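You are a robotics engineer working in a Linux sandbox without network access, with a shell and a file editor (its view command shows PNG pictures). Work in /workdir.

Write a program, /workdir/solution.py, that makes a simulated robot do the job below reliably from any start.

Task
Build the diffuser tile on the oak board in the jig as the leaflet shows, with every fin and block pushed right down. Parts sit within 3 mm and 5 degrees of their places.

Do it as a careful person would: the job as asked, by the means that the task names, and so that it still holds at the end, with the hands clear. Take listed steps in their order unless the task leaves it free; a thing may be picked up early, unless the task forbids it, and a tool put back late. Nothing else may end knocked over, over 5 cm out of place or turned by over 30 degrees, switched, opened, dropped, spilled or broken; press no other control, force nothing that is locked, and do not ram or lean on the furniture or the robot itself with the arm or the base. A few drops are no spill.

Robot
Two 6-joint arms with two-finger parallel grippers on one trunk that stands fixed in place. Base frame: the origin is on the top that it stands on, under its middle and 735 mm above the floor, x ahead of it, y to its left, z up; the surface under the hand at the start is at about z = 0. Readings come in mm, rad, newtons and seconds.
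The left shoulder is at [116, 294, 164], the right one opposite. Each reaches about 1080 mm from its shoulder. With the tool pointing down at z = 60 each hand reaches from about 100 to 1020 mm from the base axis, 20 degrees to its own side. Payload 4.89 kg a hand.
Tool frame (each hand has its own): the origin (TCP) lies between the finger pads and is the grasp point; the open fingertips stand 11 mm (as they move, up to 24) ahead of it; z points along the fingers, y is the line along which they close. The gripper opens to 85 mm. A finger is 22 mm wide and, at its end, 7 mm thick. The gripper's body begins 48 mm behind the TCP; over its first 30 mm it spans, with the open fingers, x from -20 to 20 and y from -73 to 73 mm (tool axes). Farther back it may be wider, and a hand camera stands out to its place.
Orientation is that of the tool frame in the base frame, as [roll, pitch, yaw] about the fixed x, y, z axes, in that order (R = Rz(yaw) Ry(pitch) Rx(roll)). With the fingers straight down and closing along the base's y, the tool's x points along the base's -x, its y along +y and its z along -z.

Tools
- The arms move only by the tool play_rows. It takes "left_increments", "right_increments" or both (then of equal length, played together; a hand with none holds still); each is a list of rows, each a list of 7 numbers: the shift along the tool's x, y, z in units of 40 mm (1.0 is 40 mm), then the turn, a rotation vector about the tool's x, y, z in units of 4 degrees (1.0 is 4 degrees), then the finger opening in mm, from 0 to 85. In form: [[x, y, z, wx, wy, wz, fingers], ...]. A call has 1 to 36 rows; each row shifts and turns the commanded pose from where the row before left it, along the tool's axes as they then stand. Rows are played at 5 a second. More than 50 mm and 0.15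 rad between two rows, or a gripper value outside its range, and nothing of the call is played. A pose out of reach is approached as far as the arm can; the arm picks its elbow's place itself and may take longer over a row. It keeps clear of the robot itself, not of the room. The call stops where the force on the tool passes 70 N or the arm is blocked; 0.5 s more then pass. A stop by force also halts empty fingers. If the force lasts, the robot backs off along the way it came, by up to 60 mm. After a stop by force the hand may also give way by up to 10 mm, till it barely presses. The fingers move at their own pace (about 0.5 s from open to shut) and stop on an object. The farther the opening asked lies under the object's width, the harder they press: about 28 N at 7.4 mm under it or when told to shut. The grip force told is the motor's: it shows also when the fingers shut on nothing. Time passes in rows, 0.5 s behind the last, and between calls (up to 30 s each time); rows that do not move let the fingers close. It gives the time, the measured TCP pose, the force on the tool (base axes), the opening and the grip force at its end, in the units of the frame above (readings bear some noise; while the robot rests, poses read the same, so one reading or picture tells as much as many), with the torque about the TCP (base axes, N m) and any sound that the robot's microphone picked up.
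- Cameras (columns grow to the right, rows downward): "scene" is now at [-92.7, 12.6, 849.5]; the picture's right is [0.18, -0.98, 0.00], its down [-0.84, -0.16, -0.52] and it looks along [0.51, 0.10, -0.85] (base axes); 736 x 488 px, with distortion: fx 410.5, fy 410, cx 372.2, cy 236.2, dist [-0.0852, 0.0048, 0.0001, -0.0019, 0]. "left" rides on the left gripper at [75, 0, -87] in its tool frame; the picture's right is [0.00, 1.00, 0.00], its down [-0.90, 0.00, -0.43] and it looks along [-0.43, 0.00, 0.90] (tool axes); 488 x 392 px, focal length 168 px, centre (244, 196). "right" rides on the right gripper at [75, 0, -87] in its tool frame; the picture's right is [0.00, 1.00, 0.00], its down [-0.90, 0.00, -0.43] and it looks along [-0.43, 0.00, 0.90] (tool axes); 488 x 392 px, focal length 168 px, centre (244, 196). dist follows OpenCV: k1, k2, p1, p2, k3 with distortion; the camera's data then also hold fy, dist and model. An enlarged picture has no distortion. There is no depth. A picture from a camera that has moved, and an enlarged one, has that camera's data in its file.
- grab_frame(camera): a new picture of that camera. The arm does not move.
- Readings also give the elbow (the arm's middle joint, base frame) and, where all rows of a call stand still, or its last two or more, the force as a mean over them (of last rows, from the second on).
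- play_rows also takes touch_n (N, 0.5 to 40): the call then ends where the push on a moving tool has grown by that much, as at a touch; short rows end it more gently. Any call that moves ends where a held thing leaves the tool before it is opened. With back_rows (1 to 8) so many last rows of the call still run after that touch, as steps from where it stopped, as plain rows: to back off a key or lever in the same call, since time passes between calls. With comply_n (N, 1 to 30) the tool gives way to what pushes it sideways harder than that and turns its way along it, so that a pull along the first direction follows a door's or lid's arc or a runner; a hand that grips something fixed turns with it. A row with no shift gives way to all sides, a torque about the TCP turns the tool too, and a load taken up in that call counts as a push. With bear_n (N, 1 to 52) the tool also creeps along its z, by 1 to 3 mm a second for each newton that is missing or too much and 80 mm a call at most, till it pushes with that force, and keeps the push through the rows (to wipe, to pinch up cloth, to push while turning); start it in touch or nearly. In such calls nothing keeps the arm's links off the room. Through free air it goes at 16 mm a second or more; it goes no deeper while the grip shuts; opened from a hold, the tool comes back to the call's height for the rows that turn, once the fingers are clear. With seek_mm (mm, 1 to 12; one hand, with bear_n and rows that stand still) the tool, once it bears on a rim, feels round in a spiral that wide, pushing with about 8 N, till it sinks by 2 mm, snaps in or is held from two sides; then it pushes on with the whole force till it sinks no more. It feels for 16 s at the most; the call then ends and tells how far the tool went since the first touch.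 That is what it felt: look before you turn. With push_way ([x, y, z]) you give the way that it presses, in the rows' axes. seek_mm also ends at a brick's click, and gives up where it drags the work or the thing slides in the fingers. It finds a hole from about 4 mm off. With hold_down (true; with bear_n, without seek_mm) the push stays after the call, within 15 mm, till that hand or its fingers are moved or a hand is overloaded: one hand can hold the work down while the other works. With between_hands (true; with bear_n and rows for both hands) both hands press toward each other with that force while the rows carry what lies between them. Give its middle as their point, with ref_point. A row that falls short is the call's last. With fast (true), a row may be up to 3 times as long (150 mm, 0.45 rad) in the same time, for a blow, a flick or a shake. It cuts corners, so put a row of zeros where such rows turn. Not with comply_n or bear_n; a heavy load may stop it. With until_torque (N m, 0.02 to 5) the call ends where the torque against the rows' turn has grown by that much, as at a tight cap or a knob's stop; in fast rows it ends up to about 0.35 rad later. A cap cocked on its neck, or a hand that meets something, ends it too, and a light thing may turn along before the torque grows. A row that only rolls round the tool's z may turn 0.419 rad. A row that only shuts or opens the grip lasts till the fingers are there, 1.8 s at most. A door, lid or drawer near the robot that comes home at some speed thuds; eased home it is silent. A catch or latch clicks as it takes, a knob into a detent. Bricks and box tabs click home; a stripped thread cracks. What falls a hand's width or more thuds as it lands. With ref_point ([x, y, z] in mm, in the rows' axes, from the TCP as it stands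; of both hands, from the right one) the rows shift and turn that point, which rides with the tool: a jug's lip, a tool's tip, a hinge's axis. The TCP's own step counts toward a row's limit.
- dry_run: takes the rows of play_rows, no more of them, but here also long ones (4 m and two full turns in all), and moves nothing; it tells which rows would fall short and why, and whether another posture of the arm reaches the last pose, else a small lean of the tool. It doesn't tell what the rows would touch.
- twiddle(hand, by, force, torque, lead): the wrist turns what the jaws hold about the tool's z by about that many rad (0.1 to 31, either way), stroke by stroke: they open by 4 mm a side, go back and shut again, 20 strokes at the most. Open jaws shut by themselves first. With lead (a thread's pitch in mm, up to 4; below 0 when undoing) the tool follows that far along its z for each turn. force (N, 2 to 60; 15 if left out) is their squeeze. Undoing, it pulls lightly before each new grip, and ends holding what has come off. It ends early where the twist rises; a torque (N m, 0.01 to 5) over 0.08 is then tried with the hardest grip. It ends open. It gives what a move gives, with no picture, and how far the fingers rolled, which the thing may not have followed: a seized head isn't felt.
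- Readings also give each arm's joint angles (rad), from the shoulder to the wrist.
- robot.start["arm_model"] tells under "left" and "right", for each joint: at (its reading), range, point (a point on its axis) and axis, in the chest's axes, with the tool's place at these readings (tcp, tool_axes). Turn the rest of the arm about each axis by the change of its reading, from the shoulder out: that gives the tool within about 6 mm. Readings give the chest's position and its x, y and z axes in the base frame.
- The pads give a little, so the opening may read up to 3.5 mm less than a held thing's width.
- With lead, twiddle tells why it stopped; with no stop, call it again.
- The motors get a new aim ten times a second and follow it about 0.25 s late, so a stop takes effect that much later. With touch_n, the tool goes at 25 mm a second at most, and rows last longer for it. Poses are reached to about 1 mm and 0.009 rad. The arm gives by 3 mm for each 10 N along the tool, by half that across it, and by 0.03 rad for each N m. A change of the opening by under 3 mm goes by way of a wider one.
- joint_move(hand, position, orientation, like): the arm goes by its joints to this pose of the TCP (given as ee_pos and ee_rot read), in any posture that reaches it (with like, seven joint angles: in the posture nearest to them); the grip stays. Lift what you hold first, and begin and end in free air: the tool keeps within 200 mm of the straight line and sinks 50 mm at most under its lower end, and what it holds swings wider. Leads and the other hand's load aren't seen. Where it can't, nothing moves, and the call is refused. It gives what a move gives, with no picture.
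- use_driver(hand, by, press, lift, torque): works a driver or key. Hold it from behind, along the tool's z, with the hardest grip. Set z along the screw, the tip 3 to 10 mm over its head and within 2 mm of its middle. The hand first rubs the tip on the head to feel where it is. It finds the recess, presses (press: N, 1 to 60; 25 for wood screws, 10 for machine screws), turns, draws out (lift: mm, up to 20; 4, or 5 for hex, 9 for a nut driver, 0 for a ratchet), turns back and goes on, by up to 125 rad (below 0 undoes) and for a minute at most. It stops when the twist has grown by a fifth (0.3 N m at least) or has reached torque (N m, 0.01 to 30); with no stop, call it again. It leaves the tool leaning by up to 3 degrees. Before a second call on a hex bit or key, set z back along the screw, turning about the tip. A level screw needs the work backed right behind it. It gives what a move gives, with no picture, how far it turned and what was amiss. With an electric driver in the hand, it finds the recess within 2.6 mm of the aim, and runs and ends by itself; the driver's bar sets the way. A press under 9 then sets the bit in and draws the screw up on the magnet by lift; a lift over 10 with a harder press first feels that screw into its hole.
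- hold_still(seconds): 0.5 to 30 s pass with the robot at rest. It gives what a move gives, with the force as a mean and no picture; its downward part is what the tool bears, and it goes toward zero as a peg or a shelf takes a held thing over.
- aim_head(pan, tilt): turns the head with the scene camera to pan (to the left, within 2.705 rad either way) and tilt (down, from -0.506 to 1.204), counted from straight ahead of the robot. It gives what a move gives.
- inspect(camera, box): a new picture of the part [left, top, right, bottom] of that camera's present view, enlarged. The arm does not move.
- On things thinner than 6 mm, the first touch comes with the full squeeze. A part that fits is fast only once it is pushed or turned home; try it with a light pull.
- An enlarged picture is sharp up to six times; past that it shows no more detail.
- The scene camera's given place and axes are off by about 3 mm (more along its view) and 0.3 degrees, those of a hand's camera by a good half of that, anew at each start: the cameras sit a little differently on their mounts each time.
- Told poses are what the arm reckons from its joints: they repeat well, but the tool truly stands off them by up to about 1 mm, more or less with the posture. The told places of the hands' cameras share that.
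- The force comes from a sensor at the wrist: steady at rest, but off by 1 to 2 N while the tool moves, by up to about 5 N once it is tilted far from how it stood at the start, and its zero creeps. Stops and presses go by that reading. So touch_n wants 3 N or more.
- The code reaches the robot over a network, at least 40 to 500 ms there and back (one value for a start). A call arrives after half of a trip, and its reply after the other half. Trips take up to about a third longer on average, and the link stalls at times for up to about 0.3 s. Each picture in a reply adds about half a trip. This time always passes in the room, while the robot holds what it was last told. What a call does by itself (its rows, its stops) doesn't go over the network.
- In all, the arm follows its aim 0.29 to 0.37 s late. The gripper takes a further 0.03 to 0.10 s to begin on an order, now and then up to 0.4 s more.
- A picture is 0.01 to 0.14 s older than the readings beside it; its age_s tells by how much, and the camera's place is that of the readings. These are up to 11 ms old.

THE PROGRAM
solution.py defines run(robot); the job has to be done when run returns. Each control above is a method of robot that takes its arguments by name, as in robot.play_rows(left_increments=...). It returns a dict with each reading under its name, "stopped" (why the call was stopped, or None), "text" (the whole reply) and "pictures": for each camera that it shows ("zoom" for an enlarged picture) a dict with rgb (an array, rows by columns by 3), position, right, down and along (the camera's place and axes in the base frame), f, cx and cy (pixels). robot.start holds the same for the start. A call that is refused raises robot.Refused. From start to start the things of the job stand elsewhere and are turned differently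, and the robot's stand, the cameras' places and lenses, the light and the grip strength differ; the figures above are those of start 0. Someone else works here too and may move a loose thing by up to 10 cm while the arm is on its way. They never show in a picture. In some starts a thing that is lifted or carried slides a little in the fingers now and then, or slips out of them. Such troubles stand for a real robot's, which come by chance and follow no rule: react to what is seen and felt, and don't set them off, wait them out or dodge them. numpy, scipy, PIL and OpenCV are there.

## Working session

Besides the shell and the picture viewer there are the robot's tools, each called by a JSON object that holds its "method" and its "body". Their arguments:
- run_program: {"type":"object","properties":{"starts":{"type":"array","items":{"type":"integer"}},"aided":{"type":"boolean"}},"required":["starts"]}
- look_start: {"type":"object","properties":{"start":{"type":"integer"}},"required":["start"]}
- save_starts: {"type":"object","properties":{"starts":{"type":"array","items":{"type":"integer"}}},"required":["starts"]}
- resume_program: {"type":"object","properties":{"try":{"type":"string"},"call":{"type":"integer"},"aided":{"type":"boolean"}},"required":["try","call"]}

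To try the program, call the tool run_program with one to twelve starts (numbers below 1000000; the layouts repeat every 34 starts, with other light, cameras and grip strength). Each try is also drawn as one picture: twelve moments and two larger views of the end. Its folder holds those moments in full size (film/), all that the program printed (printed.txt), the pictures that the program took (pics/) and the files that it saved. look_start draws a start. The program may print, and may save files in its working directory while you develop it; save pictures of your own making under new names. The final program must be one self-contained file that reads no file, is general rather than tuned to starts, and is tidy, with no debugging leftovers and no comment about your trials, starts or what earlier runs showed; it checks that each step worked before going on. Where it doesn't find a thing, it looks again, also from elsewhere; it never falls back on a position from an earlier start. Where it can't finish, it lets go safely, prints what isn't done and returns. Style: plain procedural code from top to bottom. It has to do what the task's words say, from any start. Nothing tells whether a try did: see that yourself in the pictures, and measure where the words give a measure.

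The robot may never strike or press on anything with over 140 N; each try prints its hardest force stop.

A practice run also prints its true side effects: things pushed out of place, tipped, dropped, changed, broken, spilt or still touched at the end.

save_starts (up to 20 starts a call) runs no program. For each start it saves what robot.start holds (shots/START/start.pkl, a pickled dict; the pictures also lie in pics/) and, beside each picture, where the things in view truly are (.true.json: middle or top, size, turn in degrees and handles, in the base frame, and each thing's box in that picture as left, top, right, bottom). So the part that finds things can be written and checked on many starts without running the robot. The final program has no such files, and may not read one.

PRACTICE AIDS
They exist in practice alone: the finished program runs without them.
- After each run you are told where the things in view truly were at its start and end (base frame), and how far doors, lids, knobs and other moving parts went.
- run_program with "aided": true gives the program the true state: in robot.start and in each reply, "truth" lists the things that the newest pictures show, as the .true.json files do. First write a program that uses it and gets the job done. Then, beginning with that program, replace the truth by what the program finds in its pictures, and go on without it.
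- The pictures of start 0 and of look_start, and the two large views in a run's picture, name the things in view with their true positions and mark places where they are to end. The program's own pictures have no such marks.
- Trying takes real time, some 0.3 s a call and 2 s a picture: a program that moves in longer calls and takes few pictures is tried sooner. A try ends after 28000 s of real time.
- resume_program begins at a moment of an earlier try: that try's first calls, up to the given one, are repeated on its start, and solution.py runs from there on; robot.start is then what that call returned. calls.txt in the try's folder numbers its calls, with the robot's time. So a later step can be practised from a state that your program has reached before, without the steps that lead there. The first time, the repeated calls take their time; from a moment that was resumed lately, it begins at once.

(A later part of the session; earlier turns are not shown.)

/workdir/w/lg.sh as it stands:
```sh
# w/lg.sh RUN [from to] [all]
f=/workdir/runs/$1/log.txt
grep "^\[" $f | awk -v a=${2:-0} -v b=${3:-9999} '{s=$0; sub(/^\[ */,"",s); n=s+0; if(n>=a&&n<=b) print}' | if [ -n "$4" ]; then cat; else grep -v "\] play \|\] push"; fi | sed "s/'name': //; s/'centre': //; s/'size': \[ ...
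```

{"method": "run_program", "body": {"starts": [6019,6049,6030,6035,6022,6024,6025,6026,6029,6033], "aided": true}}

```text
start 6019: the program ran to its end; ended at 1762 s after 679 calls; force stops 0; side effects: none; picture: runs/038_start6019/film.png
truly, at the start (base frame, mm): birch fin middle [825.0, 111.0, 29.0], turned 176.0 degrees; walnut fin middle [427.0, 114.0, 26.0], turned -103.0 degrees; birch fin middle [823.0, 75.0, 29.0], turned 176.0 degrees; walnut fin middle [392.0, 122.0, 26.0], turned -103.0 degrees; birch fin middle [820.0, 39.0, 29.0], turned 176.0 degrees; walnut fin middle [356.0, 130.0, 26.0], turned -103.0 degrees; birch fin middle [817.0, 3.0, 29.0], turned 176.0 degrees; walnut fin middle [321.0, 138.0, 26.0], turned -103.0 degrees; medium teal block middle [258.0, 53.0, 23.0], turned -179.0 degrees; short yellow block middle [837.0, 240.0, 13.0], turned -143.0 degrees; tall red block middle [142.0, 91.0, 32.0], turned 175.0 degrees; short yellow block middle [959.0, 3.0, 13.0], turned 168.0 degrees; tall red block middle [306.0, -11.0, 32.0], turned 163.0 degrees; medium teal block middle [221.0, -12.0, 23.0], turned -169.0 degrees; tall red block middle [995.0, 84.0, 32.0], turned -151.0 degrees; medium teal block middle [233.0, 114.0, 23.0], turned -165.0 degrees
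truly, at the end (base frame, mm): birch fin middle [581.0, 98.0, 35.0], turned -180.0 degrees; walnut fin middle [427.0, 114.0, 26.0], turned -103.0 degrees; birch fin middle [580.0, 51.0, 35.0], turned -180.0 degrees; walnut fin middle [392.0, 122.0, 26.0], turned -103.0 degrees; birch fin middle [580.0, 4.0, 35.0], turned -180.0 degrees; walnut fin middle [356.0, 130.0, 26.0], turned -103.0 degrees; birch fin middle [789.0, -14.0, 6.0], turned 177.0 degrees; walnut fin middle [321.0, 138.0, 26.0], turned -103.0 degrees; medium teal block middle [258.0, 53.0, 23.0], turned -179.0 degrees; short yellow block middle [837.0, 240.0, 13.0], turned -143.0 degrees; tall red block middle [142.0, 91.0, 32.0], turned 175.0 degrees; short yellow block middle [959.0, 3.0, 13.0], turned 168.0 degrees; tall red block middle [306.0, -11.0, 32.0], turned 163.0 degrees; medium teal block middle [221.0, -12.0, 23.0], turned -169.0 degrees; tall red block middle [995.0, 84.0, 32.0], turned -151.0 degrees; medium teal block middle [233.0, 114.0, 23.0], turned -165.0 degrees
birch fin 1: the birch part slipped out of the fingers
birch fin 2: the birch part slipped out of the fingers
birch fin 2: the birch fin 2 is not right down
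Stopped: no birch part is found that a hand can take. Not done: birch fin 4, walnut fin 1, walnut fin 2, walnut fin 3, walnut fin 4, yellow block of the back row, teal block of the back row, red block of the back row, yellow block of the middle row, teal block of the middle row, red block of the middle row, yellow block of the front row, teal block of the front row, red block of the front row.
calls 679 pics 254 [677 1759.0]

start 6049: the program ran to its end; ended at 591 s after 286 calls; force stops 0; side effects: none; picture: runs/038_start6049/film.png
truly, at the start (base frame, mm): birch fin middle [827.0, 72.0, 29.0], turned 162.0 degrees; walnut fin middle [433.0, 192.0, 26.0], turned -105.0 degrees; birch fin middle [816.0, 38.0, 29.0], turned 162.0 degrees; walnut fin middle [398.0, 202.0, 26.0], turned -105.0 degrees; birch fin middle [804.0, 4.0, 29.0], turned 162.0 degrees; walnut fin middle [363.0, 211.0, 26.0], turned -105.0 degrees; birch fin middle [793.0, -30.0, 29.0], turned 162.0 degrees; walnut fin middle [329.0, 221.0, 26.0], turned -105.0 degrees; medium teal block middle [213.0, 103.0, 23.0], turned 174.0 degrees; short yellow block middle [918.0, 151.0, 13.0], turned 172.0 degrees; tall red block middle [306.0, 48.0, 32.0], turned 167.0 degrees; short yellow block middle [937.0, -58.0, 13.0], turned 154.0 degrees; tall red block middle [256.0, -16.0, 32.0], turned 98.0 degrees; medium teal block middle [173.0, 27.0, 23.0], turned -161.0 degrees; tall red block middle [997.0, 79.0, 32.0], turned 90.0 degrees; medium teal block middle [253.0, 234.0, 23.0], turned 164.0 degrees
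truly, at the end (base frame, mm): birch fin middle [581.0, 145.0, 35.0], turned 0.0 degrees; walnut fin middle [651.0, 75.0, 38.0], turned -90.0 degrees; birch fin middle [581.0, 98.0, 35.0], turned -180.0 degrees; walnut fin middle [604.0, 75.0, 38.0], turned -90.0 degrees; birch fin middle [580.0, 51.0, 35.0], turned -180.0 degrees; walnut fin middle [557.0, 75.0, 38.0], turned -90.0 degrees; birch fin middle [580.0, 4.0, 35.0], turned -180.0 degrees; walnut fin middle [510.0, 74.0, 38.0], turned -90.0 degrees; medium teal block middle [213.0, 103.0, 23.0], turned 174.0 degrees; short yellow block middle [918.0, 151.0, 13.0], turned 172.0 degrees; tall red block middle [306.0, 48.0, 32.0], turned 167.0 degrees; tall red block middle [256.0, -16.0, 32.0], turned 98.0 degrees; medium teal block middle [173.0, 27.0, 23.0], turned -161.0 degrees; tall red block middle [997.0, 79.0, 32.0], turned 90.0 degrees; medium teal block middle [253.0, 234.0, 23.0], turned 164.0 degrees; short yellow block middle [121.0, 209.0, 13.0], turned 90.0 degrees
birch fin 1: the birch part slipped out of the fingers
birch fin 4: the birch part slipped out of the fingers
birch fin 4: the birch fin 4 is not right down
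birch fin 4: the fingers did not close on the birch part
birch fin 4: the fingers did not close on the birch part
birch fin 4: the fingers did not close on the birch part
walnut fin 3: the walnut part slipped out of the fingers
Stopped: dev stop. Not done: yellow block of the back row, teal block of the back row, red block of the back row, yellow block of the middle row, teal block of the middle row, red block of the middle row, yellow block of the front row, teal block of the front row, red block of the front row.
calls 286 pics 42 [283  588.0]

start 6030: the program ran to its end; ended at 410 s after 210 calls; force stops 0; side effects: none; picture: runs/038_start6030/film.png
truly, at the start (base frame, mm): birch fin middle [738.0, 106.0, 29.0], turned -170.0 degrees; walnut fin middle [387.0, 84.0, 26.0], turned -96.0 degrees; birch fin middle [744.0, 70.0, 29.0], turned -170.0 degrees; walnut fin middle [351.0, 88.0, 26.0], turned -96.0 degrees; birch fin middle [751.0, 35.0, 29.0], turned -170.0 degrees; walnut fin middle [316.0, 92.0, 26.0], turned -96.0 degrees; birch fin middle [757.0, 0.0, 29.0], turned -170.0 degrees; walnut fin middle [280.0, 96.0, 26.0], turned -96.0 degrees; medium teal block middle [174.0, 100.0, 23.0], turned 72.0 degrees; short yellow block middle [942.0, 135.0, 13.0], turned 158.0 degrees; tall red block middle [82.0, 170.0, 32.0], turned -177.0 degrees; short yellow block middle [911.0, -50.0, 13.0], turned -149.0 degrees; tall red block middle [216.0, 19.0, 32.0], turned 179.0 degrees; medium teal block middle [89.0, 46.0, 23.0], turned -163.0 degrees; tall red block middle [812.0, 194.0, 32.0], turned 150.0 degrees; medium teal block middle [309.0, 249.0, 23.0], turned -163.0 degrees
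truly, at the end (base frame, mm): birch fin middle [531.0, 4.0, 35.0], turned 180.0 degrees; walnut fin middle [507.0, 75.0, 38.0], turned -90.0 degrees; birch fin middle [531.0, 51.0, 35.0], turned 180.0 degrees; walnut fin middle [460.0, 75.0, 38.0], turned -90.0 degrees; birch fin middle [531.0, 98.0, 35.0], turned 180.0 degrees; walnut fin middle [554.0, 74.0, 38.0], turned -90.0 degrees; birch fin middle [531.0, 145.0, 35.0], turned 180.0 degrees; walnut fin middle [601.0, 74.0, 38.0], turned -90.0 degrees; medium teal block middle [174.0, 100.0, 23.0], turned 72.0 degrees; short yellow block middle [942.0, 135.0, 13.0], turned 158.0 degrees; tall red block middle [82.0, 170.0, 32.0], turned -177.0 degrees; short yellow block middle [911.0, -50.0, 13.0], turned -149.0 degrees; tall red block middle [216.0, 19.0, 32.0], turned 179.0 degrees; medium teal block middle [89.0, 46.0, 23.0], turned -163.0 degrees; tall red block middle [812.0, 194.0, 32.0], turned 150.0 degrees; medium teal block middle [309.0, 249.0, 23.0], turned -163.0 degrees
birch fin 4: the birch part slipped out of the fingers
walnut fin 1: the walnut part slipped out of the fingers
walnut fin 4: the walnut part slipped out of the fingers
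Stopped: dev stop. Not done: yellow block of the back row, teal block of the back row, red block of the back row, yellow block of the middle row, teal block of the middle row, red block of the middle row, yellow block of the front row, teal block of the front row, red block of the front row.
calls 210 pics 32 [207  406.4]

start 6035: the program ran to its end; ended at 352 s after 180 calls; force stops 0; side effects: none; picture: runs/038_start6035/film.png
truly, at the start (base frame, mm): birch fin middle [778.0, 78.0, 29.0], turned 160.0 degrees; walnut fin middle [387.0, 166.0, 26.0], turned -107.0 degrees; birch fin middle [766.0, 44.0, 29.0], turned 160.0 degrees; walnut fin middle [352.0, 177.0, 26.0], turned -107.0 degrees; birch fin middle [753.0, 11.0, 29.0], turned 160.0 degrees; walnut fin middle [318.0, 188.0, 26.0], turned -107.0 degrees; birch fin middle [741.0, -23.0, 29.0], turned 160.0 degrees; walnut fin middle [284.0, 199.0, 26.0], turned -107.0 degrees; medium teal block middle [164.0, 123.0, 23.0], turned -161.0 degrees; short yellow block middle [912.0, 233.0, 13.0], turned 158.0 degrees; tall red block middle [75.0, 99.0, 32.0], turned 107.0 degrees; short yellow block middle [948.0, -17.0, 13.0], turned 168.0 degrees; tall red block middle [292.0, 48.0, 32.0], turned -166.0 degrees; medium teal block middle [108.0, 10.0, 23.0], turned -174.0 degrees; tall red block middle [985.0, 82.0, 32.0], turned -125.0 degrees; medium teal block middle [208.0, 222.0, 23.0], turned 118.0 degrees
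truly, at the end (base frame, mm): birch fin middle [531.0, 145.0, 35.0], turned -180.0 degrees; walnut fin middle [507.0, 75.0, 38.0], turned -90.0 degrees; birch fin middle [531.0, 98.0, 35.0], turned -180.0 degrees; walnut fin middle [460.0, 74.0, 38.0], turned -90.0 degrees; birch fin middle [531.0, 51.0, 35.0], turned -180.0 degrees; walnut fin middle [601.0, 75.0, 38.0], turned -90.0 degrees; birch fin middle [531.0, 4.0, 35.0], turned -180.0 degrees; walnut fin middle [554.0, 75.0, 38.0], turned -90.0 degrees; medium teal block middle [164.0, 123.0, 23.0], turned -161.0 degrees; short yellow block middle [912.0, 233.0, 13.0], turned 158.0 degrees; tall red block middle [75.0, 99.0, 32.0], turned 107.0 degrees; short yellow block middle [948.0, -17.0, 13.0], turned 168.0 degrees; tall red block middle [292.0, 48.0, 32.0], turned -166.0 degrees; medium teal block middle [108.0, 10.0, 23.0], turned -174.0 degrees; tall red block middle [985.0, 82.0, 32.0], turned -125.0 degrees; medium teal block middle [208.0, 222.0, 23.0], turned 118.0 degrees
birch fin 1: the birch part slipped out of the fingers
walnut fin 2: the walnut part slipped out of the fingers
Stopped: dev stop. Not done: yellow block of the back row, teal block of the back row, red block of the back row, yellow block of the middle row, teal block of the middle row, red block of the middle row, yellow block of the front row, teal block of the front row, red block of the front row.
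calls 180 pics 24 [177  348.4]

start 6022: the program ran to its end; ended at 821 s after 361 calls; force stops 0; side effects: none; picture: runs/038_start6022/film.png
truly, at the start (base frame, mm): birch fin middle [196.0, 245.0, 29.0], turned -82.0 degrees; walnut fin middle [314.0, -122.0, 26.0], turned -10.0 degrees; birch fin middle [231.0, 249.0, 29.0], turned -82.0 degrees; walnut fin middle [307.0, -158.0, 26.0], turned -10.0 degrees; birch fin middle [267.0, 254.0, 29.0], turned -82.0 degrees; walnut fin middle [301.0, -193.0, 26.0], turned -10.0 degrees; birch fin middle [303.0, 259.0, 29.0], turned -82.0 degrees; walnut fin middle [295.0, -229.0, 26.0], turned -10.0 degrees; medium teal block middle [304.0, -324.0, 23.0], turned -83.0 degrees; short yellow block middle [293.0, 421.0, 13.0], turned -74.0 degrees; tall red block middle [289.0, -394.0, 32.0], turned -62.0 degrees; short yellow block middle [378.0, 407.0, 13.0], turned -105.0 degrees; tall red block middle [377.0, -315.0, 32.0], turned -71.0 degrees; medium teal block middle [366.0, -394.0, 23.0], turned -79.0 degrees; tall red block middle [303.0, 499.0, 32.0], turned 20.0 degrees; medium teal block middle [158.0, -295.0, 23.0], turned -103.0 degrees
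truly, at the end (base frame, mm): birch fin middle [255.0, 30.0, 35.0], turned -90.0 degrees; walnut fin middle [325.0, 54.0, 38.0], turned 180.0 degrees; birch fin middle [302.0, 30.0, 35.0], turned -90.0 degrees; walnut fin middle [325.0, 6.0, 38.0], turned 0.0 degrees; birch fin middle [349.0, 30.0, 35.0], turned -90.0 degrees; walnut fin middle [325.0, -41.0, 38.0], turned 0.0 degrees; birch fin middle [396.0, 30.0, 35.0], turned -90.0 degrees; walnut fin middle [325.0, 101.0, 38.0], turned 0.0 degrees; medium teal block middle [304.0, -324.0, 23.0], turned -83.0 degrees; short yellow block middle [293.0, 421.0, 13.0], turned -74.0 degrees; tall red block middle [289.0, -394.0, 32.0], turned -62.0 degrees; short yellow block middle [378.0, 407.0, 13.0], turned -105.0 degrees; tall red block middle [377.0, -315.0, 32.0], turned -71.0 degrees; medium teal block middle [366.0, -394.0, 23.0], turned -79.0 degrees; tall red block middle [303.0, 499.0, 32.0], turned 20.0 degrees; medium teal block middle [158.0, -295.0, 23.0], turned -103.0 degrees
birch fin 1: the birch part slipped out of the fingers
birch fin 1: the birch fin 1 is not right down
birch fin 3: the birch part slipped out of the fingers
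birch fin 4: the birch part slipped out of the fingers
walnut fin 1: the walnut part slipped out of the fingers
walnut fin 2: the walnut part slipped out of the fingers
walnut fin 2: stopped in row 3 (right hand): the held thing left the tool; the commanded pose is now the measured one
walnut fin 4: the walnut part slipped out of the fingers
Stopped: dev stop. Not done: yellow block of the back row, teal block of the back row, red block of the back row, yellow block of the middle row, teal block of the middle row, red block of the middle row, yellow block of the front row, teal block of the front row, red block of the front row.
calls 361 pics 57 [358  817.1]

start 6024: the program ran to its end; ended at 409 s after 195 calls; force stops 0; side effects: none; picture: runs/038_start6024/film.png
truly, at the start (base frame, mm): birch fin middle [788.0, 201.0, 29.0], turned 175.0 degrees; walnut fin middle [364.0, 187.0, 26.0], turned -88.0 degrees; birch fin middle [785.0, 165.0, 29.0], turned 175.0 degrees; walnut fin middle [328.0, 185.0, 26.0], turned -88.0 degrees; birch fin middle [782.0, 129.0, 29.0], turned 175.0 degrees; walnut fin middle [292.0, 184.0, 26.0], turned -88.0 degrees; birch fin middle [778.0, 94.0, 29.0], turned 175.0 degrees; walnut fin middle [256.0, 183.0, 26.0], turned -88.0 degrees; medium teal block middle [185.0, -31.0, 23.0], turned 179.0 degrees; short yellow block middle [914.0, 214.0, 13.0], turned 156.0 degrees; tall red block middle [126.0, 151.0, 32.0], turned -140.0 degrees; short yellow block middle [891.0, 31.0, 13.0], turned 174.0 degrees; tall red block middle [277.0, 55.0, 32.0], turned 37.0 degrees; medium teal block middle [151.0, 34.0, 23.0], turned 17.0 degrees; tall red block middle [916.0, 105.0, 32.0], turned 169.0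 degrees; medium teal block middle [199.0, 244.0, 23.0], turned -162.0 degrees
truly, at the end (base frame, mm): birch fin middle [531.0, 145.0, 35.0], turned -180.0 degrees; walnut fin middle [601.0, 75.0, 38.0], turned -90.0 degrees; birch fin middle [531.0, 98.0, 35.0], turned -180.0 degrees; walnut fin middle [507.0, 75.0, 38.0], turned -90.0 degrees; birch fin middle [531.0, 51.0, 35.0], turned -180.0 degrees; walnut fin middle [460.0, 74.0, 38.0], turned -90.0 degrees; birch fin middle [531.0, 4.0, 35.0], turned -180.0 degrees; walnut fin middle [554.0, 75.0, 38.0], turned -90.0 degrees; medium teal block middle [185.0, -31.0, 23.0], turned 179.0 degrees; short yellow block middle [914.0, 214.0, 13.0], turned 156.0 degrees; tall red block middle [126.0, 151.0, 32.0], turned -140.0 degrees; short yellow block middle [891.0, 31.0, 13.0], turned 174.0 degrees; tall red block middle [277.0, 55.0, 32.0], turned 37.0 degrees; medium teal block middle [151.0, 34.0, 23.0], turned 17.0 degrees; tall red block middle [916.0, 105.0, 32.0], turned 169.0 degrees; medium teal block middle [199.0, 244.0, 23.0], turned -162.0 degrees
walnut fin 4: the walnut part slipped out of the fingers
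Stopped: dev stop. Not done: yellow block of the back row, teal block of the back row, red block of the back row, yellow block of the middle row, teal block of the middle row, red block of the middle row, yellow block of the front row, teal block of the front row, red block of the front row.
calls 195 pics 28 [192  404.9]

start 6025: the program ran to its end; ended at 352 s after 178 calls; force stops 0; side effects: none; picture: runs/038_start6025/film.png
truly, at the start (base frame, mm): birch fin middle [745.0, 87.0, 29.0], turned -178.0 degrees; walnut fin middle [388.0, 120.0, 26.0], turned -100.0 degrees; birch fin middle [746.0, 51.0, 29.0], turned -178.0 degrees; walnut fin middle [353.0, 126.0, 26.0], turned -100.0 degrees; birch fin middle [747.0, 15.0, 29.0], turned -178.0 degrees; walnut fin middle [317.0, 132.0, 26.0], turned -100.0 degrees; birch fin middle [749.0, -21.0, 29.0], turned -178.0 degrees; walnut fin middle [282.0, 138.0, 26.0], turned -100.0 degrees; medium teal block middle [291.0, 2.0, 23.0], turned 168.0 degrees; short yellow block middle [850.0, 165.0, 13.0], turned 172.0 degrees; tall red block middle [120.0, 69.0, 32.0], turned 179.0 degrees; short yellow block middle [906.0, 54.0, 13.0], turned -159.0 degrees; tall red block middle [219.0, -3.0, 32.0], turned -128.0 degrees; medium teal block middle [91.0, -8.0, 23.0], turned -91.0 degrees; tall red block middle [775.0, 171.0, 32.0], turned 164.0 degrees; medium teal block middle [144.0, 149.0, 23.0], turned -66.0 degrees
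truly, at the end (base frame, mm): birch fin middle [530.0, 4.0, 35.0], turned 180.0 degrees; walnut fin middle [601.0, 75.0, 38.0], turned -90.0 degrees; birch fin middle [531.0, 98.0, 35.0], turned 180.0 degrees; walnut fin middle [554.0, 75.0, 38.0], turned -90.0 degrees; birch fin middle [531.0, 145.0, 35.0], turned 180.0 degrees; walnut fin middle [507.0, 75.0, 38.0], turned -90.0 degrees; birch fin middle [531.0, 51.0, 35.0], turned 180.0 degrees; walnut fin middle [460.0, 75.0, 38.0], turned -90.0 degrees; medium teal block middle [291.0, 2.0, 23.0], turned 168.0 degrees; short yellow block middle [850.0, 165.0, 13.0], turned 172.0 degrees; tall red block middle [120.0, 69.0, 32.0], turned 179.0 degrees; short yellow block middle [906.0, 54.0, 13.0], turned -159.0 degrees; tall red block middle [219.0, -3.0, 32.0], turned -128.0 degrees; medium teal block middle [91.0, -8.0, 23.0], turned -91.0 degrees; tall red block middle [775.0, 171.0, 32.0], turned 164.0 degrees; medium teal block middle [144.0, 149.0, 23.0], turned -66.0 degrees
Stopped: dev stop. Not done: yellow block of the back row, teal block of the back row, red block of the back row, yellow block of the middle row, teal block of the middle row, red block of the middle row, yellow block of the front row, teal block of the front row, red block of the front row.
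calls 178 pics 23 [175  348.7]

start 6026: the program ran to its end; ended at 860 s after 376 calls; force stops 0; side effects: none; picture: runs/038_start6026/film.png
truly, at the start (base frame, mm): birch fin middle [783.0, 149.0, 29.0], turned 175.0 degrees; walnut fin middle [360.0, 156.0, 26.0], turned -93.0 degrees; birch fin middle [780.0, 113.0, 29.0], turned 175.0 degrees; walnut fin middle [324.0, 157.0, 26.0], turned -93.0 degrees; birch fin middle [777.0, 78.0, 29.0], turned 175.0 degrees; walnut fin middle [289.0, 159.0, 26.0], turned -93.0 degrees; birch fin middle [774.0, 42.0, 29.0], turned 175.0 degrees; walnut fin middle [253.0, 161.0, 26.0], turned -93.0 degrees; medium teal block middle [185.0, 55.0, 23.0], turned -174.0 degrees; short yellow block middle [814.0, 295.0, 13.0], turned -144.0 degrees; tall red block middle [90.0, 97.0, 32.0], turned -66.0 degrees; short yellow block middle [921.0, 141.0, 13.0], turned 164.0 degrees; tall red block middle [255.0, -2.0, 32.0], turned -158.0 degrees; medium teal block middle [98.0, 11.0, 23.0], turned 173.0 degrees; tall red block middle [1006.0, 160.0, 32.0], turned 116.0 degrees; medium teal block middle [172.0, 127.0, 23.0], turned 158.0 degrees
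truly, at the end (base frame, mm): birch fin middle [531.0, 99.0, 35.0], turned -180.0 degrees; walnut fin middle [601.0, 75.0, 38.0], turned -90.0 degrees; birch fin middle [531.0, 52.0, 35.0], turned 0.0 degrees; walnut fin middle [554.0, 75.0, 38.0], turned -90.0 degrees; birch fin middle [531.0, 5.0, 35.0], turned -180.0 degrees; walnut fin middle [507.0, 75.0, 38.0], turned -90.0 degrees; birch fin middle [531.0, 146.0, 35.0], turned -180.0 degrees; walnut fin middle [460.0, 75.0, 38.0], turned -90.0 degrees; medium teal block middle [185.0, 55.0, 23.0], turned -174.0 degrees; tall red block middle [90.0, 97.0, 32.0], turned -66.0 degrees; tall red block middle [255.0, -2.0, 32.0], turned -158.0 degrees; medium teal block middle [98.0, 11.0, 23.0], turned 173.0 degrees; medium teal block middle [172.0, 127.0, 23.0], turned 158.0 degrees; short yellow block middle [217.0, 289.0, 13.0], turned 25.0 degrees; grooved oak board middle [530.0, 75.0, 9.0], turned -180.0 degrees; fin stand middle [307.0, 158.0, 8.0], turned -93.0 degrees
birch fin 1: the birch part slipped out of the fingers
birch fin 1: the birch fin 1 is not right down
birch fin 2: the birch part slipped out of the fingers
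birch fin 2: the birch part slipped out of the fingers
birch fin 3: the birch part slipped out of the fingers
Stopped: dev stop. Not done: yellow block of the back row, teal block of the back row, red block of the back row, yellow block of the middle row, teal block of the middle row, red block of the middle row, yellow block of the front row, teal block of the front row, red block of the front row.
calls 376 pics 56 [373  856.8]

start 6029: the program ran to its end; ended at 378 s after 180 calls; force stops 0; side effects: none; picture: runs/038_start6029/film.png
truly, at the start (base frame, mm): birch fin middle [742.0, 252.0, 29.0], turned -164.0 degrees; walnut fin middle [372.0, 98.0, 26.0], turned -109.0 degrees; birch fin middle [752.0, 217.0, 29.0], turned -164.0 degrees; walnut fin middle [338.0, 110.0, 26.0], turned -109.0 degrees; birch fin middle [763.0, 183.0, 29.0], turned -164.0 degrees; walnut fin middle [304.0, 122.0, 26.0], turned -109.0 degrees; birch fin middle [773.0, 148.0, 29.0], turned -164.0 degrees; walnut fin middle [270.0, 134.0, 26.0], turned -109.0 degrees; medium teal block middle [157.0, 91.0, 23.0], turned 167.0 degrees; short yellow block middle [902.0, 248.0, 13.0], turned 156.0 degrees; tall red block middle [75.0, 89.0, 32.0], turned -175.0 degrees; short yellow block middle [864.0, -11.0, 13.0], turned -164.0 degrees; tall red block middle [236.0, -18.0, 32.0], turned 66.0 degrees; medium teal block middle [137.0, 9.0, 23.0], turned 148.0 degrees; tall red block middle [975.0, 64.0, 32.0], turned -19.0 degrees; medium teal block middle [319.0, 279.0, 23.0], turned 125.0 degrees
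truly, at the end (base frame, mm): birch fin middle [530.0, 146.0, 35.0], turned -180.0 degrees; walnut fin middle [601.0, 75.0, 38.0], turned -90.0 degrees; birch fin middle [530.0, 99.0, 35.0], turned -180.0 degrees; walnut fin middle [554.0, 75.0, 38.0], turned -90.0 degrees; birch fin middle [531.0, 52.0, 35.0], turned -180.0 degrees; walnut fin middle [507.0, 75.0, 38.0], turned -90.0 degrees; birch fin middle [531.0, 5.0, 35.0], turned -180.0 degrees; walnut fin middle [460.0, 75.0, 38.0], turned -90.0 degrees; medium teal block middle [157.0, 91.0, 23.0], turned 167.0 degrees; short yellow block middle [902.0, 248.0, 13.0], turned 156.0 degrees; tall red block middle [75.0, 89.0, 32.0], turned -175.0 degrees; short yellow block middle [864.0, -11.0, 13.0], turned -164.0 degrees; tall red block middle [236.0, -18.0, 32.0], turned 66.0 degrees; medium teal block middle [137.0, 9.0, 23.0], turned 148.0 degrees; tall red block middle [975.0, 64.0, 32.0], turned -19.0 degrees; medium teal block middle [319.0, 279.0, 23.0], turned 125.0 degrees
walnut fin 3: the walnut part slipped out of the fingers
Stopped: dev stop. Not done: yellow block of the back row, teal block of the back row, red block of the back row, yellow block of the middle row, teal block of the middle row, red block of the middle row, yellow block of the front row, teal block of the front row, red block of the front row.
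calls 180 pics 23 [177  374.3]

start 6033: the program ran to its end; ended at 337 s after 172 calls; force stops 0; side effects: none; picture: runs/038_start6033/film.png
truly, at the start (base frame, mm): birch fin middle [801.0, 254.0, 29.0], turned 178.0 degrees; walnut fin middle [415.0, 154.0, 26.0], turned -75.0 degrees; birch fin middle [800.0, 218.0, 29.0], turned 178.0 degrees; walnut fin middle [381.0, 145.0, 26.0], turned -75.0 degrees; birch fin middle [799.0, 182.0, 29.0], turned 178.0 degrees; walnut fin middle [346.0, 135.0, 26.0], turned -75.0 degrees; birch fin middle [798.0, 146.0, 29.0], turned 178.0 degrees; walnut fin middle [311.0, 126.0, 26.0], turned -75.0 degrees; medium teal block middle [243.0, 82.0, 23.0], turned -175.0 degrees; short yellow block middle [874.0, 62.0, 13.0], turned -152.0 degrees; tall red block middle [153.0, 145.0, 32.0], turned 175.0 degrees; short yellow block middle [948.0, 40.0, 13.0], turned -168.0 degrees; tall red block middle [240.0, -4.0, 32.0], turned -75.0 degrees; medium teal block middle [139.0, 21.0, 23.0], turned -173.0 degrees; tall red block middle [1026.0, 26.0, 32.0], turned 136.0 degrees; medium teal block middle [350.0, 270.0, 23.0], turned 177.0 degrees
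truly, at the end (base frame, mm): birch fin middle [581.0, 146.0, 35.0], turned 180.0 degrees; walnut fin middle [651.0, 75.0, 38.0], turned -90.0 degrees; birch fin middle [581.0, 99.0, 35.0], turned 180.0 degrees; walnut fin middle [604.0, 75.0, 38.0], turned -90.0 degrees; birch fin middle [581.0, 52.0, 35.0], turned 180.0 degrees; walnut fin middle [557.0, 75.0, 38.0], turned -90.0 degrees; birch fin middle [581.0, 5.0, 35.0], turned 180.0 degrees; walnut fin middle [510.0, 75.0, 38.0], turned -90.0 degrees; medium teal block middle [243.0, 82.0, 23.0], turned -175.0 degrees; short yellow block middle [874.0, 62.0, 13.0], turned -152.0 degrees; tall red block middle [153.0, 145.0, 32.0], turned 175.0 degrees; short yellow block middle [948.0, 40.0, 13.0], turned -168.0 degrees; tall red block middle [240.0, -4.0, 32.0], turned -75.0 degrees; medium teal block middle [139.0, 21.0, 23.0], turned -173.0 degrees; tall red block middle [1026.0, 26.0, 32.0], turned 136.0 degrees; medium teal block middle [350.0, 270.0, 23.0], turned 177.0 degrees
walnut fin 2: the walnut part slipped out of the fingers
Stopped: dev stop. Not done: yellow block of the back row, teal block of the back row, red block of the back row, yellow block of the middle row, teal block of the middle row, red block of the middle row, yellow block of the front row, teal block of the front row, red block of the front row.
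calls 172 pics 23 [169  334.1]
```

```bash
cd /workdir && ls src w | head -100 && wc -l src/*.py && W=170 sh w/lg.sh 038_start6019 44 300 | head -120
```

```text
src:
00_head.py
10_arm.py
20_motion.py
30_vision.py
40_survey.py
45_locate.py
50_job.py

w:
R.pkl
a.png
a.txt
b.png
blocks.pkl
board1.py
build.sh
col.py
dev.py
e1.py
e2.py
e3.py
e4.py
e5.py
e6.py
e7.py
ed.py
efit.py
exp1.py
fins.pkl
fitstate.py
geo.py
j72.pkl
kin.py
lay.py
lg.sh
lib1.py
m.png
m0.png
m12.png
m18.png
m24.png
m30.png
m6.png
mk.py
mont.py
o.png
o2.txt
off.py
reach.py
sheet.py
slides.py
sn.py
src_014
st.pkl
t1.py
t10.py
t11.py
t12.py
t13.py
t14.py
t15.py
t16.py
t17.py
t18.py
t19.py
t2.py
t20.py
t21.py
t22.py
t23.py
t3.py
t30.py
t31.py
t32.py
t33.py
t34.py
t35.py
t4.py
t40.py
t41.py
t42.py
t43.py
t44.py
t45.py
t46.py
t5.py
t50.py
t51.py
t52.py
t53.py
t54.py
t55.py
t6.py
t7.py
t8.py
t9.py
v1.py
yw.pkl
   85 src/00_head.py
  118 src/10_arm.py
  144 src/20_motion.py
  219 src/30_vision.py
  221 src/40_survey.py
  209 src/45_locate.py
  544 src/50_job.py
 1540 total
[ 46  118.0] grasp l birch [167.   6.  46.] (817.7,4.5,55.9,176.0) tilt 0 open 28.0 gap 5 w 6.0 
[ 48  121.6] INJECT travel 0.22 at [737.5, -1.6, 139.1] w 0.0
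[ 48  121.6] SETBACK in play the birch part slipped out of the fingers [('left', '(737.5,-1.6,139.1,177.2)', 0.0)]
[ 56  133.3] fit_part #18 birch score 0.41 mid [782.1 -13.7  14.8] yaw 179 tilt 118 TRUE ([782.0, -16.0, 14.0], 178.0, 116)
[ 59  144.7] look_closely #19 l b(819.9,40.2,6.0,-3.9) err[-0.1  1.2  0. ] 0
[ 63  153.8] grasp l birch [167.   6.  46.] (819.9,40.2,55.9,176.1) tilt 0 open 28.0 gap 5 w 6.0 
[ 73  171.8] press_home birch fin 1 done
[ 80  182.2] fit_part #22 birch score 0.46 mid [782.1 -15.5  13.7] yaw -2 tilt 114 TRUE ([782.0, -16.0, 14.0], 178.0, 116)
[ 82  192.1] look_closely #23 l b(822.5,76.0,6.0,-4.0) err[-0.5  1.   0. ] 0
[ 86  201.2] grasp l birch [167.   6.  46.] (822.5,76.0,55.9,176.0) tilt 0 open 28.0 gap 5 w 6.0 
[ 90  207.8] INJECT down 0.56 at [580.0, 52.5, 105.3] w 0.0
[ 90  207.8] SETBACK in play the birch part slipped out of the fingers [('left', '(580.0,52.5,105.3,180.0)', 0.0)]
[ 96  222.6] SETBACK in press_home the birch fin 2 is not right down [('left', '(580.1,52.4,130.0,180.0)', 0.0)]
[104  233.9] fit_part #26 birch score 0.43 mid [580.1  52.3  34.3] yaw 0 tilt 0 TRUE ([580.0, 52.0, 35.0], -180.0, 0)
[110  257.0] press_home birch fin 2 done
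[118  272.5] fit_part #29 birch score 0.43 mid [781.8 -14.4  15.3] yaw 178 tilt 117 TRUE ([782.0, -16.0, 14.0], 178.0, 116)
[120  282.2] look_closely #30 l b(825.1,112.0,6.0,-3.9) err[0.1 1.  0. ] 0
[124  291.2] grasp l birch [167.   6.  46.] (825.1,112.0,55.9,176.1) tilt 0 open 28.0 gap 15 w 6.0 
[134  309.6] press_home birch fin 3 done
[141  319.9] fit_part #33 birch score 0.45 mid [781.8 -15.3  13.8] yaw -2 tilt 112 TRUE ([782.0, -16.0, 14.0], 178.0, 116)
[148  339.4] fit_part #36 birch score 0.44 mid [782.1 -14.2  15. ] yaw 179 tilt 116 TRUE ([782.0, -16.0, 14.0], 178.0, 116)
[152  364.3] make_room b(827.4,5.2,25.2,178.5) err[9.  1.6 3. ] -0
[162  379.3] fit_part #39 birch score 0.46 mid [818.2 -15.6  13.2] yaw 179 tilt 112 TRUE ([818.0, -17.0, 12.0], 179.0, 113)
[166  405.1] make_room b(773.5,6.4,21.8,179.2) err[-5.8  1.   1.2] 0
[173  417.8] fit_part #42 birch score 0.45 mid [778.5 -14.5  12.6] yaw -1 tilt 114 TRUE ([779.0, -16.0, 12.0], 179.0, 111)
[177  441.8] make_room b(823.6,5.9,21.8,-0.8) err[10.5 -1.2  1.6] 2
[184  453.4] fit_part #45 birch score 0.48 mid [812.8 -13.   12. ] yaw 177 tilt 113 TRUE ([813.0, -14.0, 11.0], 177.0, 113)
[184  453.4] make_room b(813.8,8.2,20.9,177.2) err[-0.2  1.   1. ] 0
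[191  471.8] fit_part #48 birch score 0.51 mid [812.8 -12.4  12.3] yaw 177 tilt 115 TRUE ([813.0, -14.0, 11.0], 177.0, 113)
[195  499.4] make_room b(768.8,10.4,22.0,177.5) err[-21.2   3.6   6.3] 0
[203  513.4] fit_part #51 birch score 0.50 mid [789.1 -13.1   6.6] yaw -3 tilt 97 TRUE ([789.0, -14.0, 6.0], 177.0, 99)
[205  524.8] look_for #52 birch b(790.4,9.7,9.4,-3.3) err[0.1 0.9 0.6] -0 | b(822.4,133.5,0.0,0.0) err[ 33.4 147.5  17. ] 3 TRUE [([581.0, 98.0, 35.0], -180.0, 0), ([580.
[212  538.8] fit_part #55 birch score 0.17 mid [788.5  60.3  12.4] yaw 87 tilt 94 TRUE ([789.0, -14.0, 6.0], 177.0, 99)
[218  554.8] fit_part #58 birch score 0.20 mid [789.9  58.8  13. ] yaw 88 tilt 80 TRUE ([789.0, -14.0, 6.0], 177.0, 99)
[224  569.8] fit_part #61 birch score 0.20 mid [799.3  15.9  33.4] yaw 177 tilt 166 TRUE ([789.0, -14.0, 6.0], 177.0, 99)
[226  579.8] look_for #62 birch b(790.4,9.7,9.4,-3.3) err[0.1 0.9 0.6] -0 | b(836.9,132.5,0.0,0.0) err[ 47.9 146.5  17. ] 3 TRUE [([581.0, 98.0, 35.0], -180.0, 0), ([580.
[233  592.1] fit_part #65 birch score 0.17 mid [857.   55.8  17.6] yaw -99 tilt 70 TRUE ([789.0, -14.0, 6.0], 177.0, 99)
[239  607.8] fit_part #68 birch score 0.21 mid [790.6  -7.4  17.9] yaw -1 tilt 92 TRUE ([789.0, -14.0, 6.0], 177.0, 99)
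[245  622.5] fit_part #71 birch score 0.27 mid [682.6  81.2  30.3] yaw -89 tilt 21 TRUE ([581.0, 98.0, 35.0], -180.0, 0)
[248  636.1] look_for #72 birch b(790.4,9.7,9.4,-3.3) err[0.1 0.9 0.6] -0 | b(795.8,134.5,0.0,0.0) err[  6.8 148.5  17. ] 3 TRUE [([581.0, 98.0, 35.0], -180.0, 0), ([580.
[255  650.2] fit_part #75 birch score 0.17 mid [788.6  59.8  13.4] yaw -94 tilt 96 TRUE ([789.0, -14.0, 6.0], 177.0, 99)
[261  665.7] fit_part #78 birch score 0.26 mid [576.3 146.3  32.9] yaw -180 tilt 177 TRUE ([581.0, 98.0, 35.0], -180.0, 0)
[268  684.3] fit_part #81 birch score 0.27 mid [789.3  59.1  11.5] yaw -93 tilt 89 TRUE ([789.0, -14.0, 6.0], 177.0, 99)
[270  696.8] look_for #82 birch b(790.4,9.7,9.4,-3.3) err[0.1 0.9 0.6] -0 | b(831.1,131.8,0.0,0.0) err[ 42.1 145.8  17. ] 3 TRUE [([581.0, 98.0, 35.0], -180.0, 0), ([580.
[276  706.8] fit_part #85 birch score 0.16 mid [790.   -3.   19.1] yaw -180 tilt 100 TRUE ([789.0, -14.0, 6.0], 177.0, 99)
[283  722.9] fit_part #88 birch score 0.23 mid [791.6  -3.4  18.4] yaw -2 tilt 104 TRUE ([789.0, -14.0, 6.0], 177.0, 99)
[289  739.0] fit_part #91 birch score 0.26 mid [789.9  -6.1  16.3] yaw 180 tilt 103 TRUE ([789.0, -14.0, 6.0], 177.0, 99)
[293  754.9] look_for #92 birch b(790.4,9.7,9.4,-3.3) err[0.1 0.9 0.6] -0 TRUE [([581.0, 98.0, 35.0], -180.0, 0), ([580.0, 51.0, 35.0], -180.0, 0), ([580.0, 4.0, 35.0], -
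[296  762.5] look_for #93 birch b(790.4,9.7,9.4,-3.3) err[0.1 0.9 0.6] -0 | b(829.7,138.7,0.0,0.0) err[ 40.7 152.7  17. ] 3 TRUE [([581.0, 98.0, 35.0], -180.0, 0), ([580.
```

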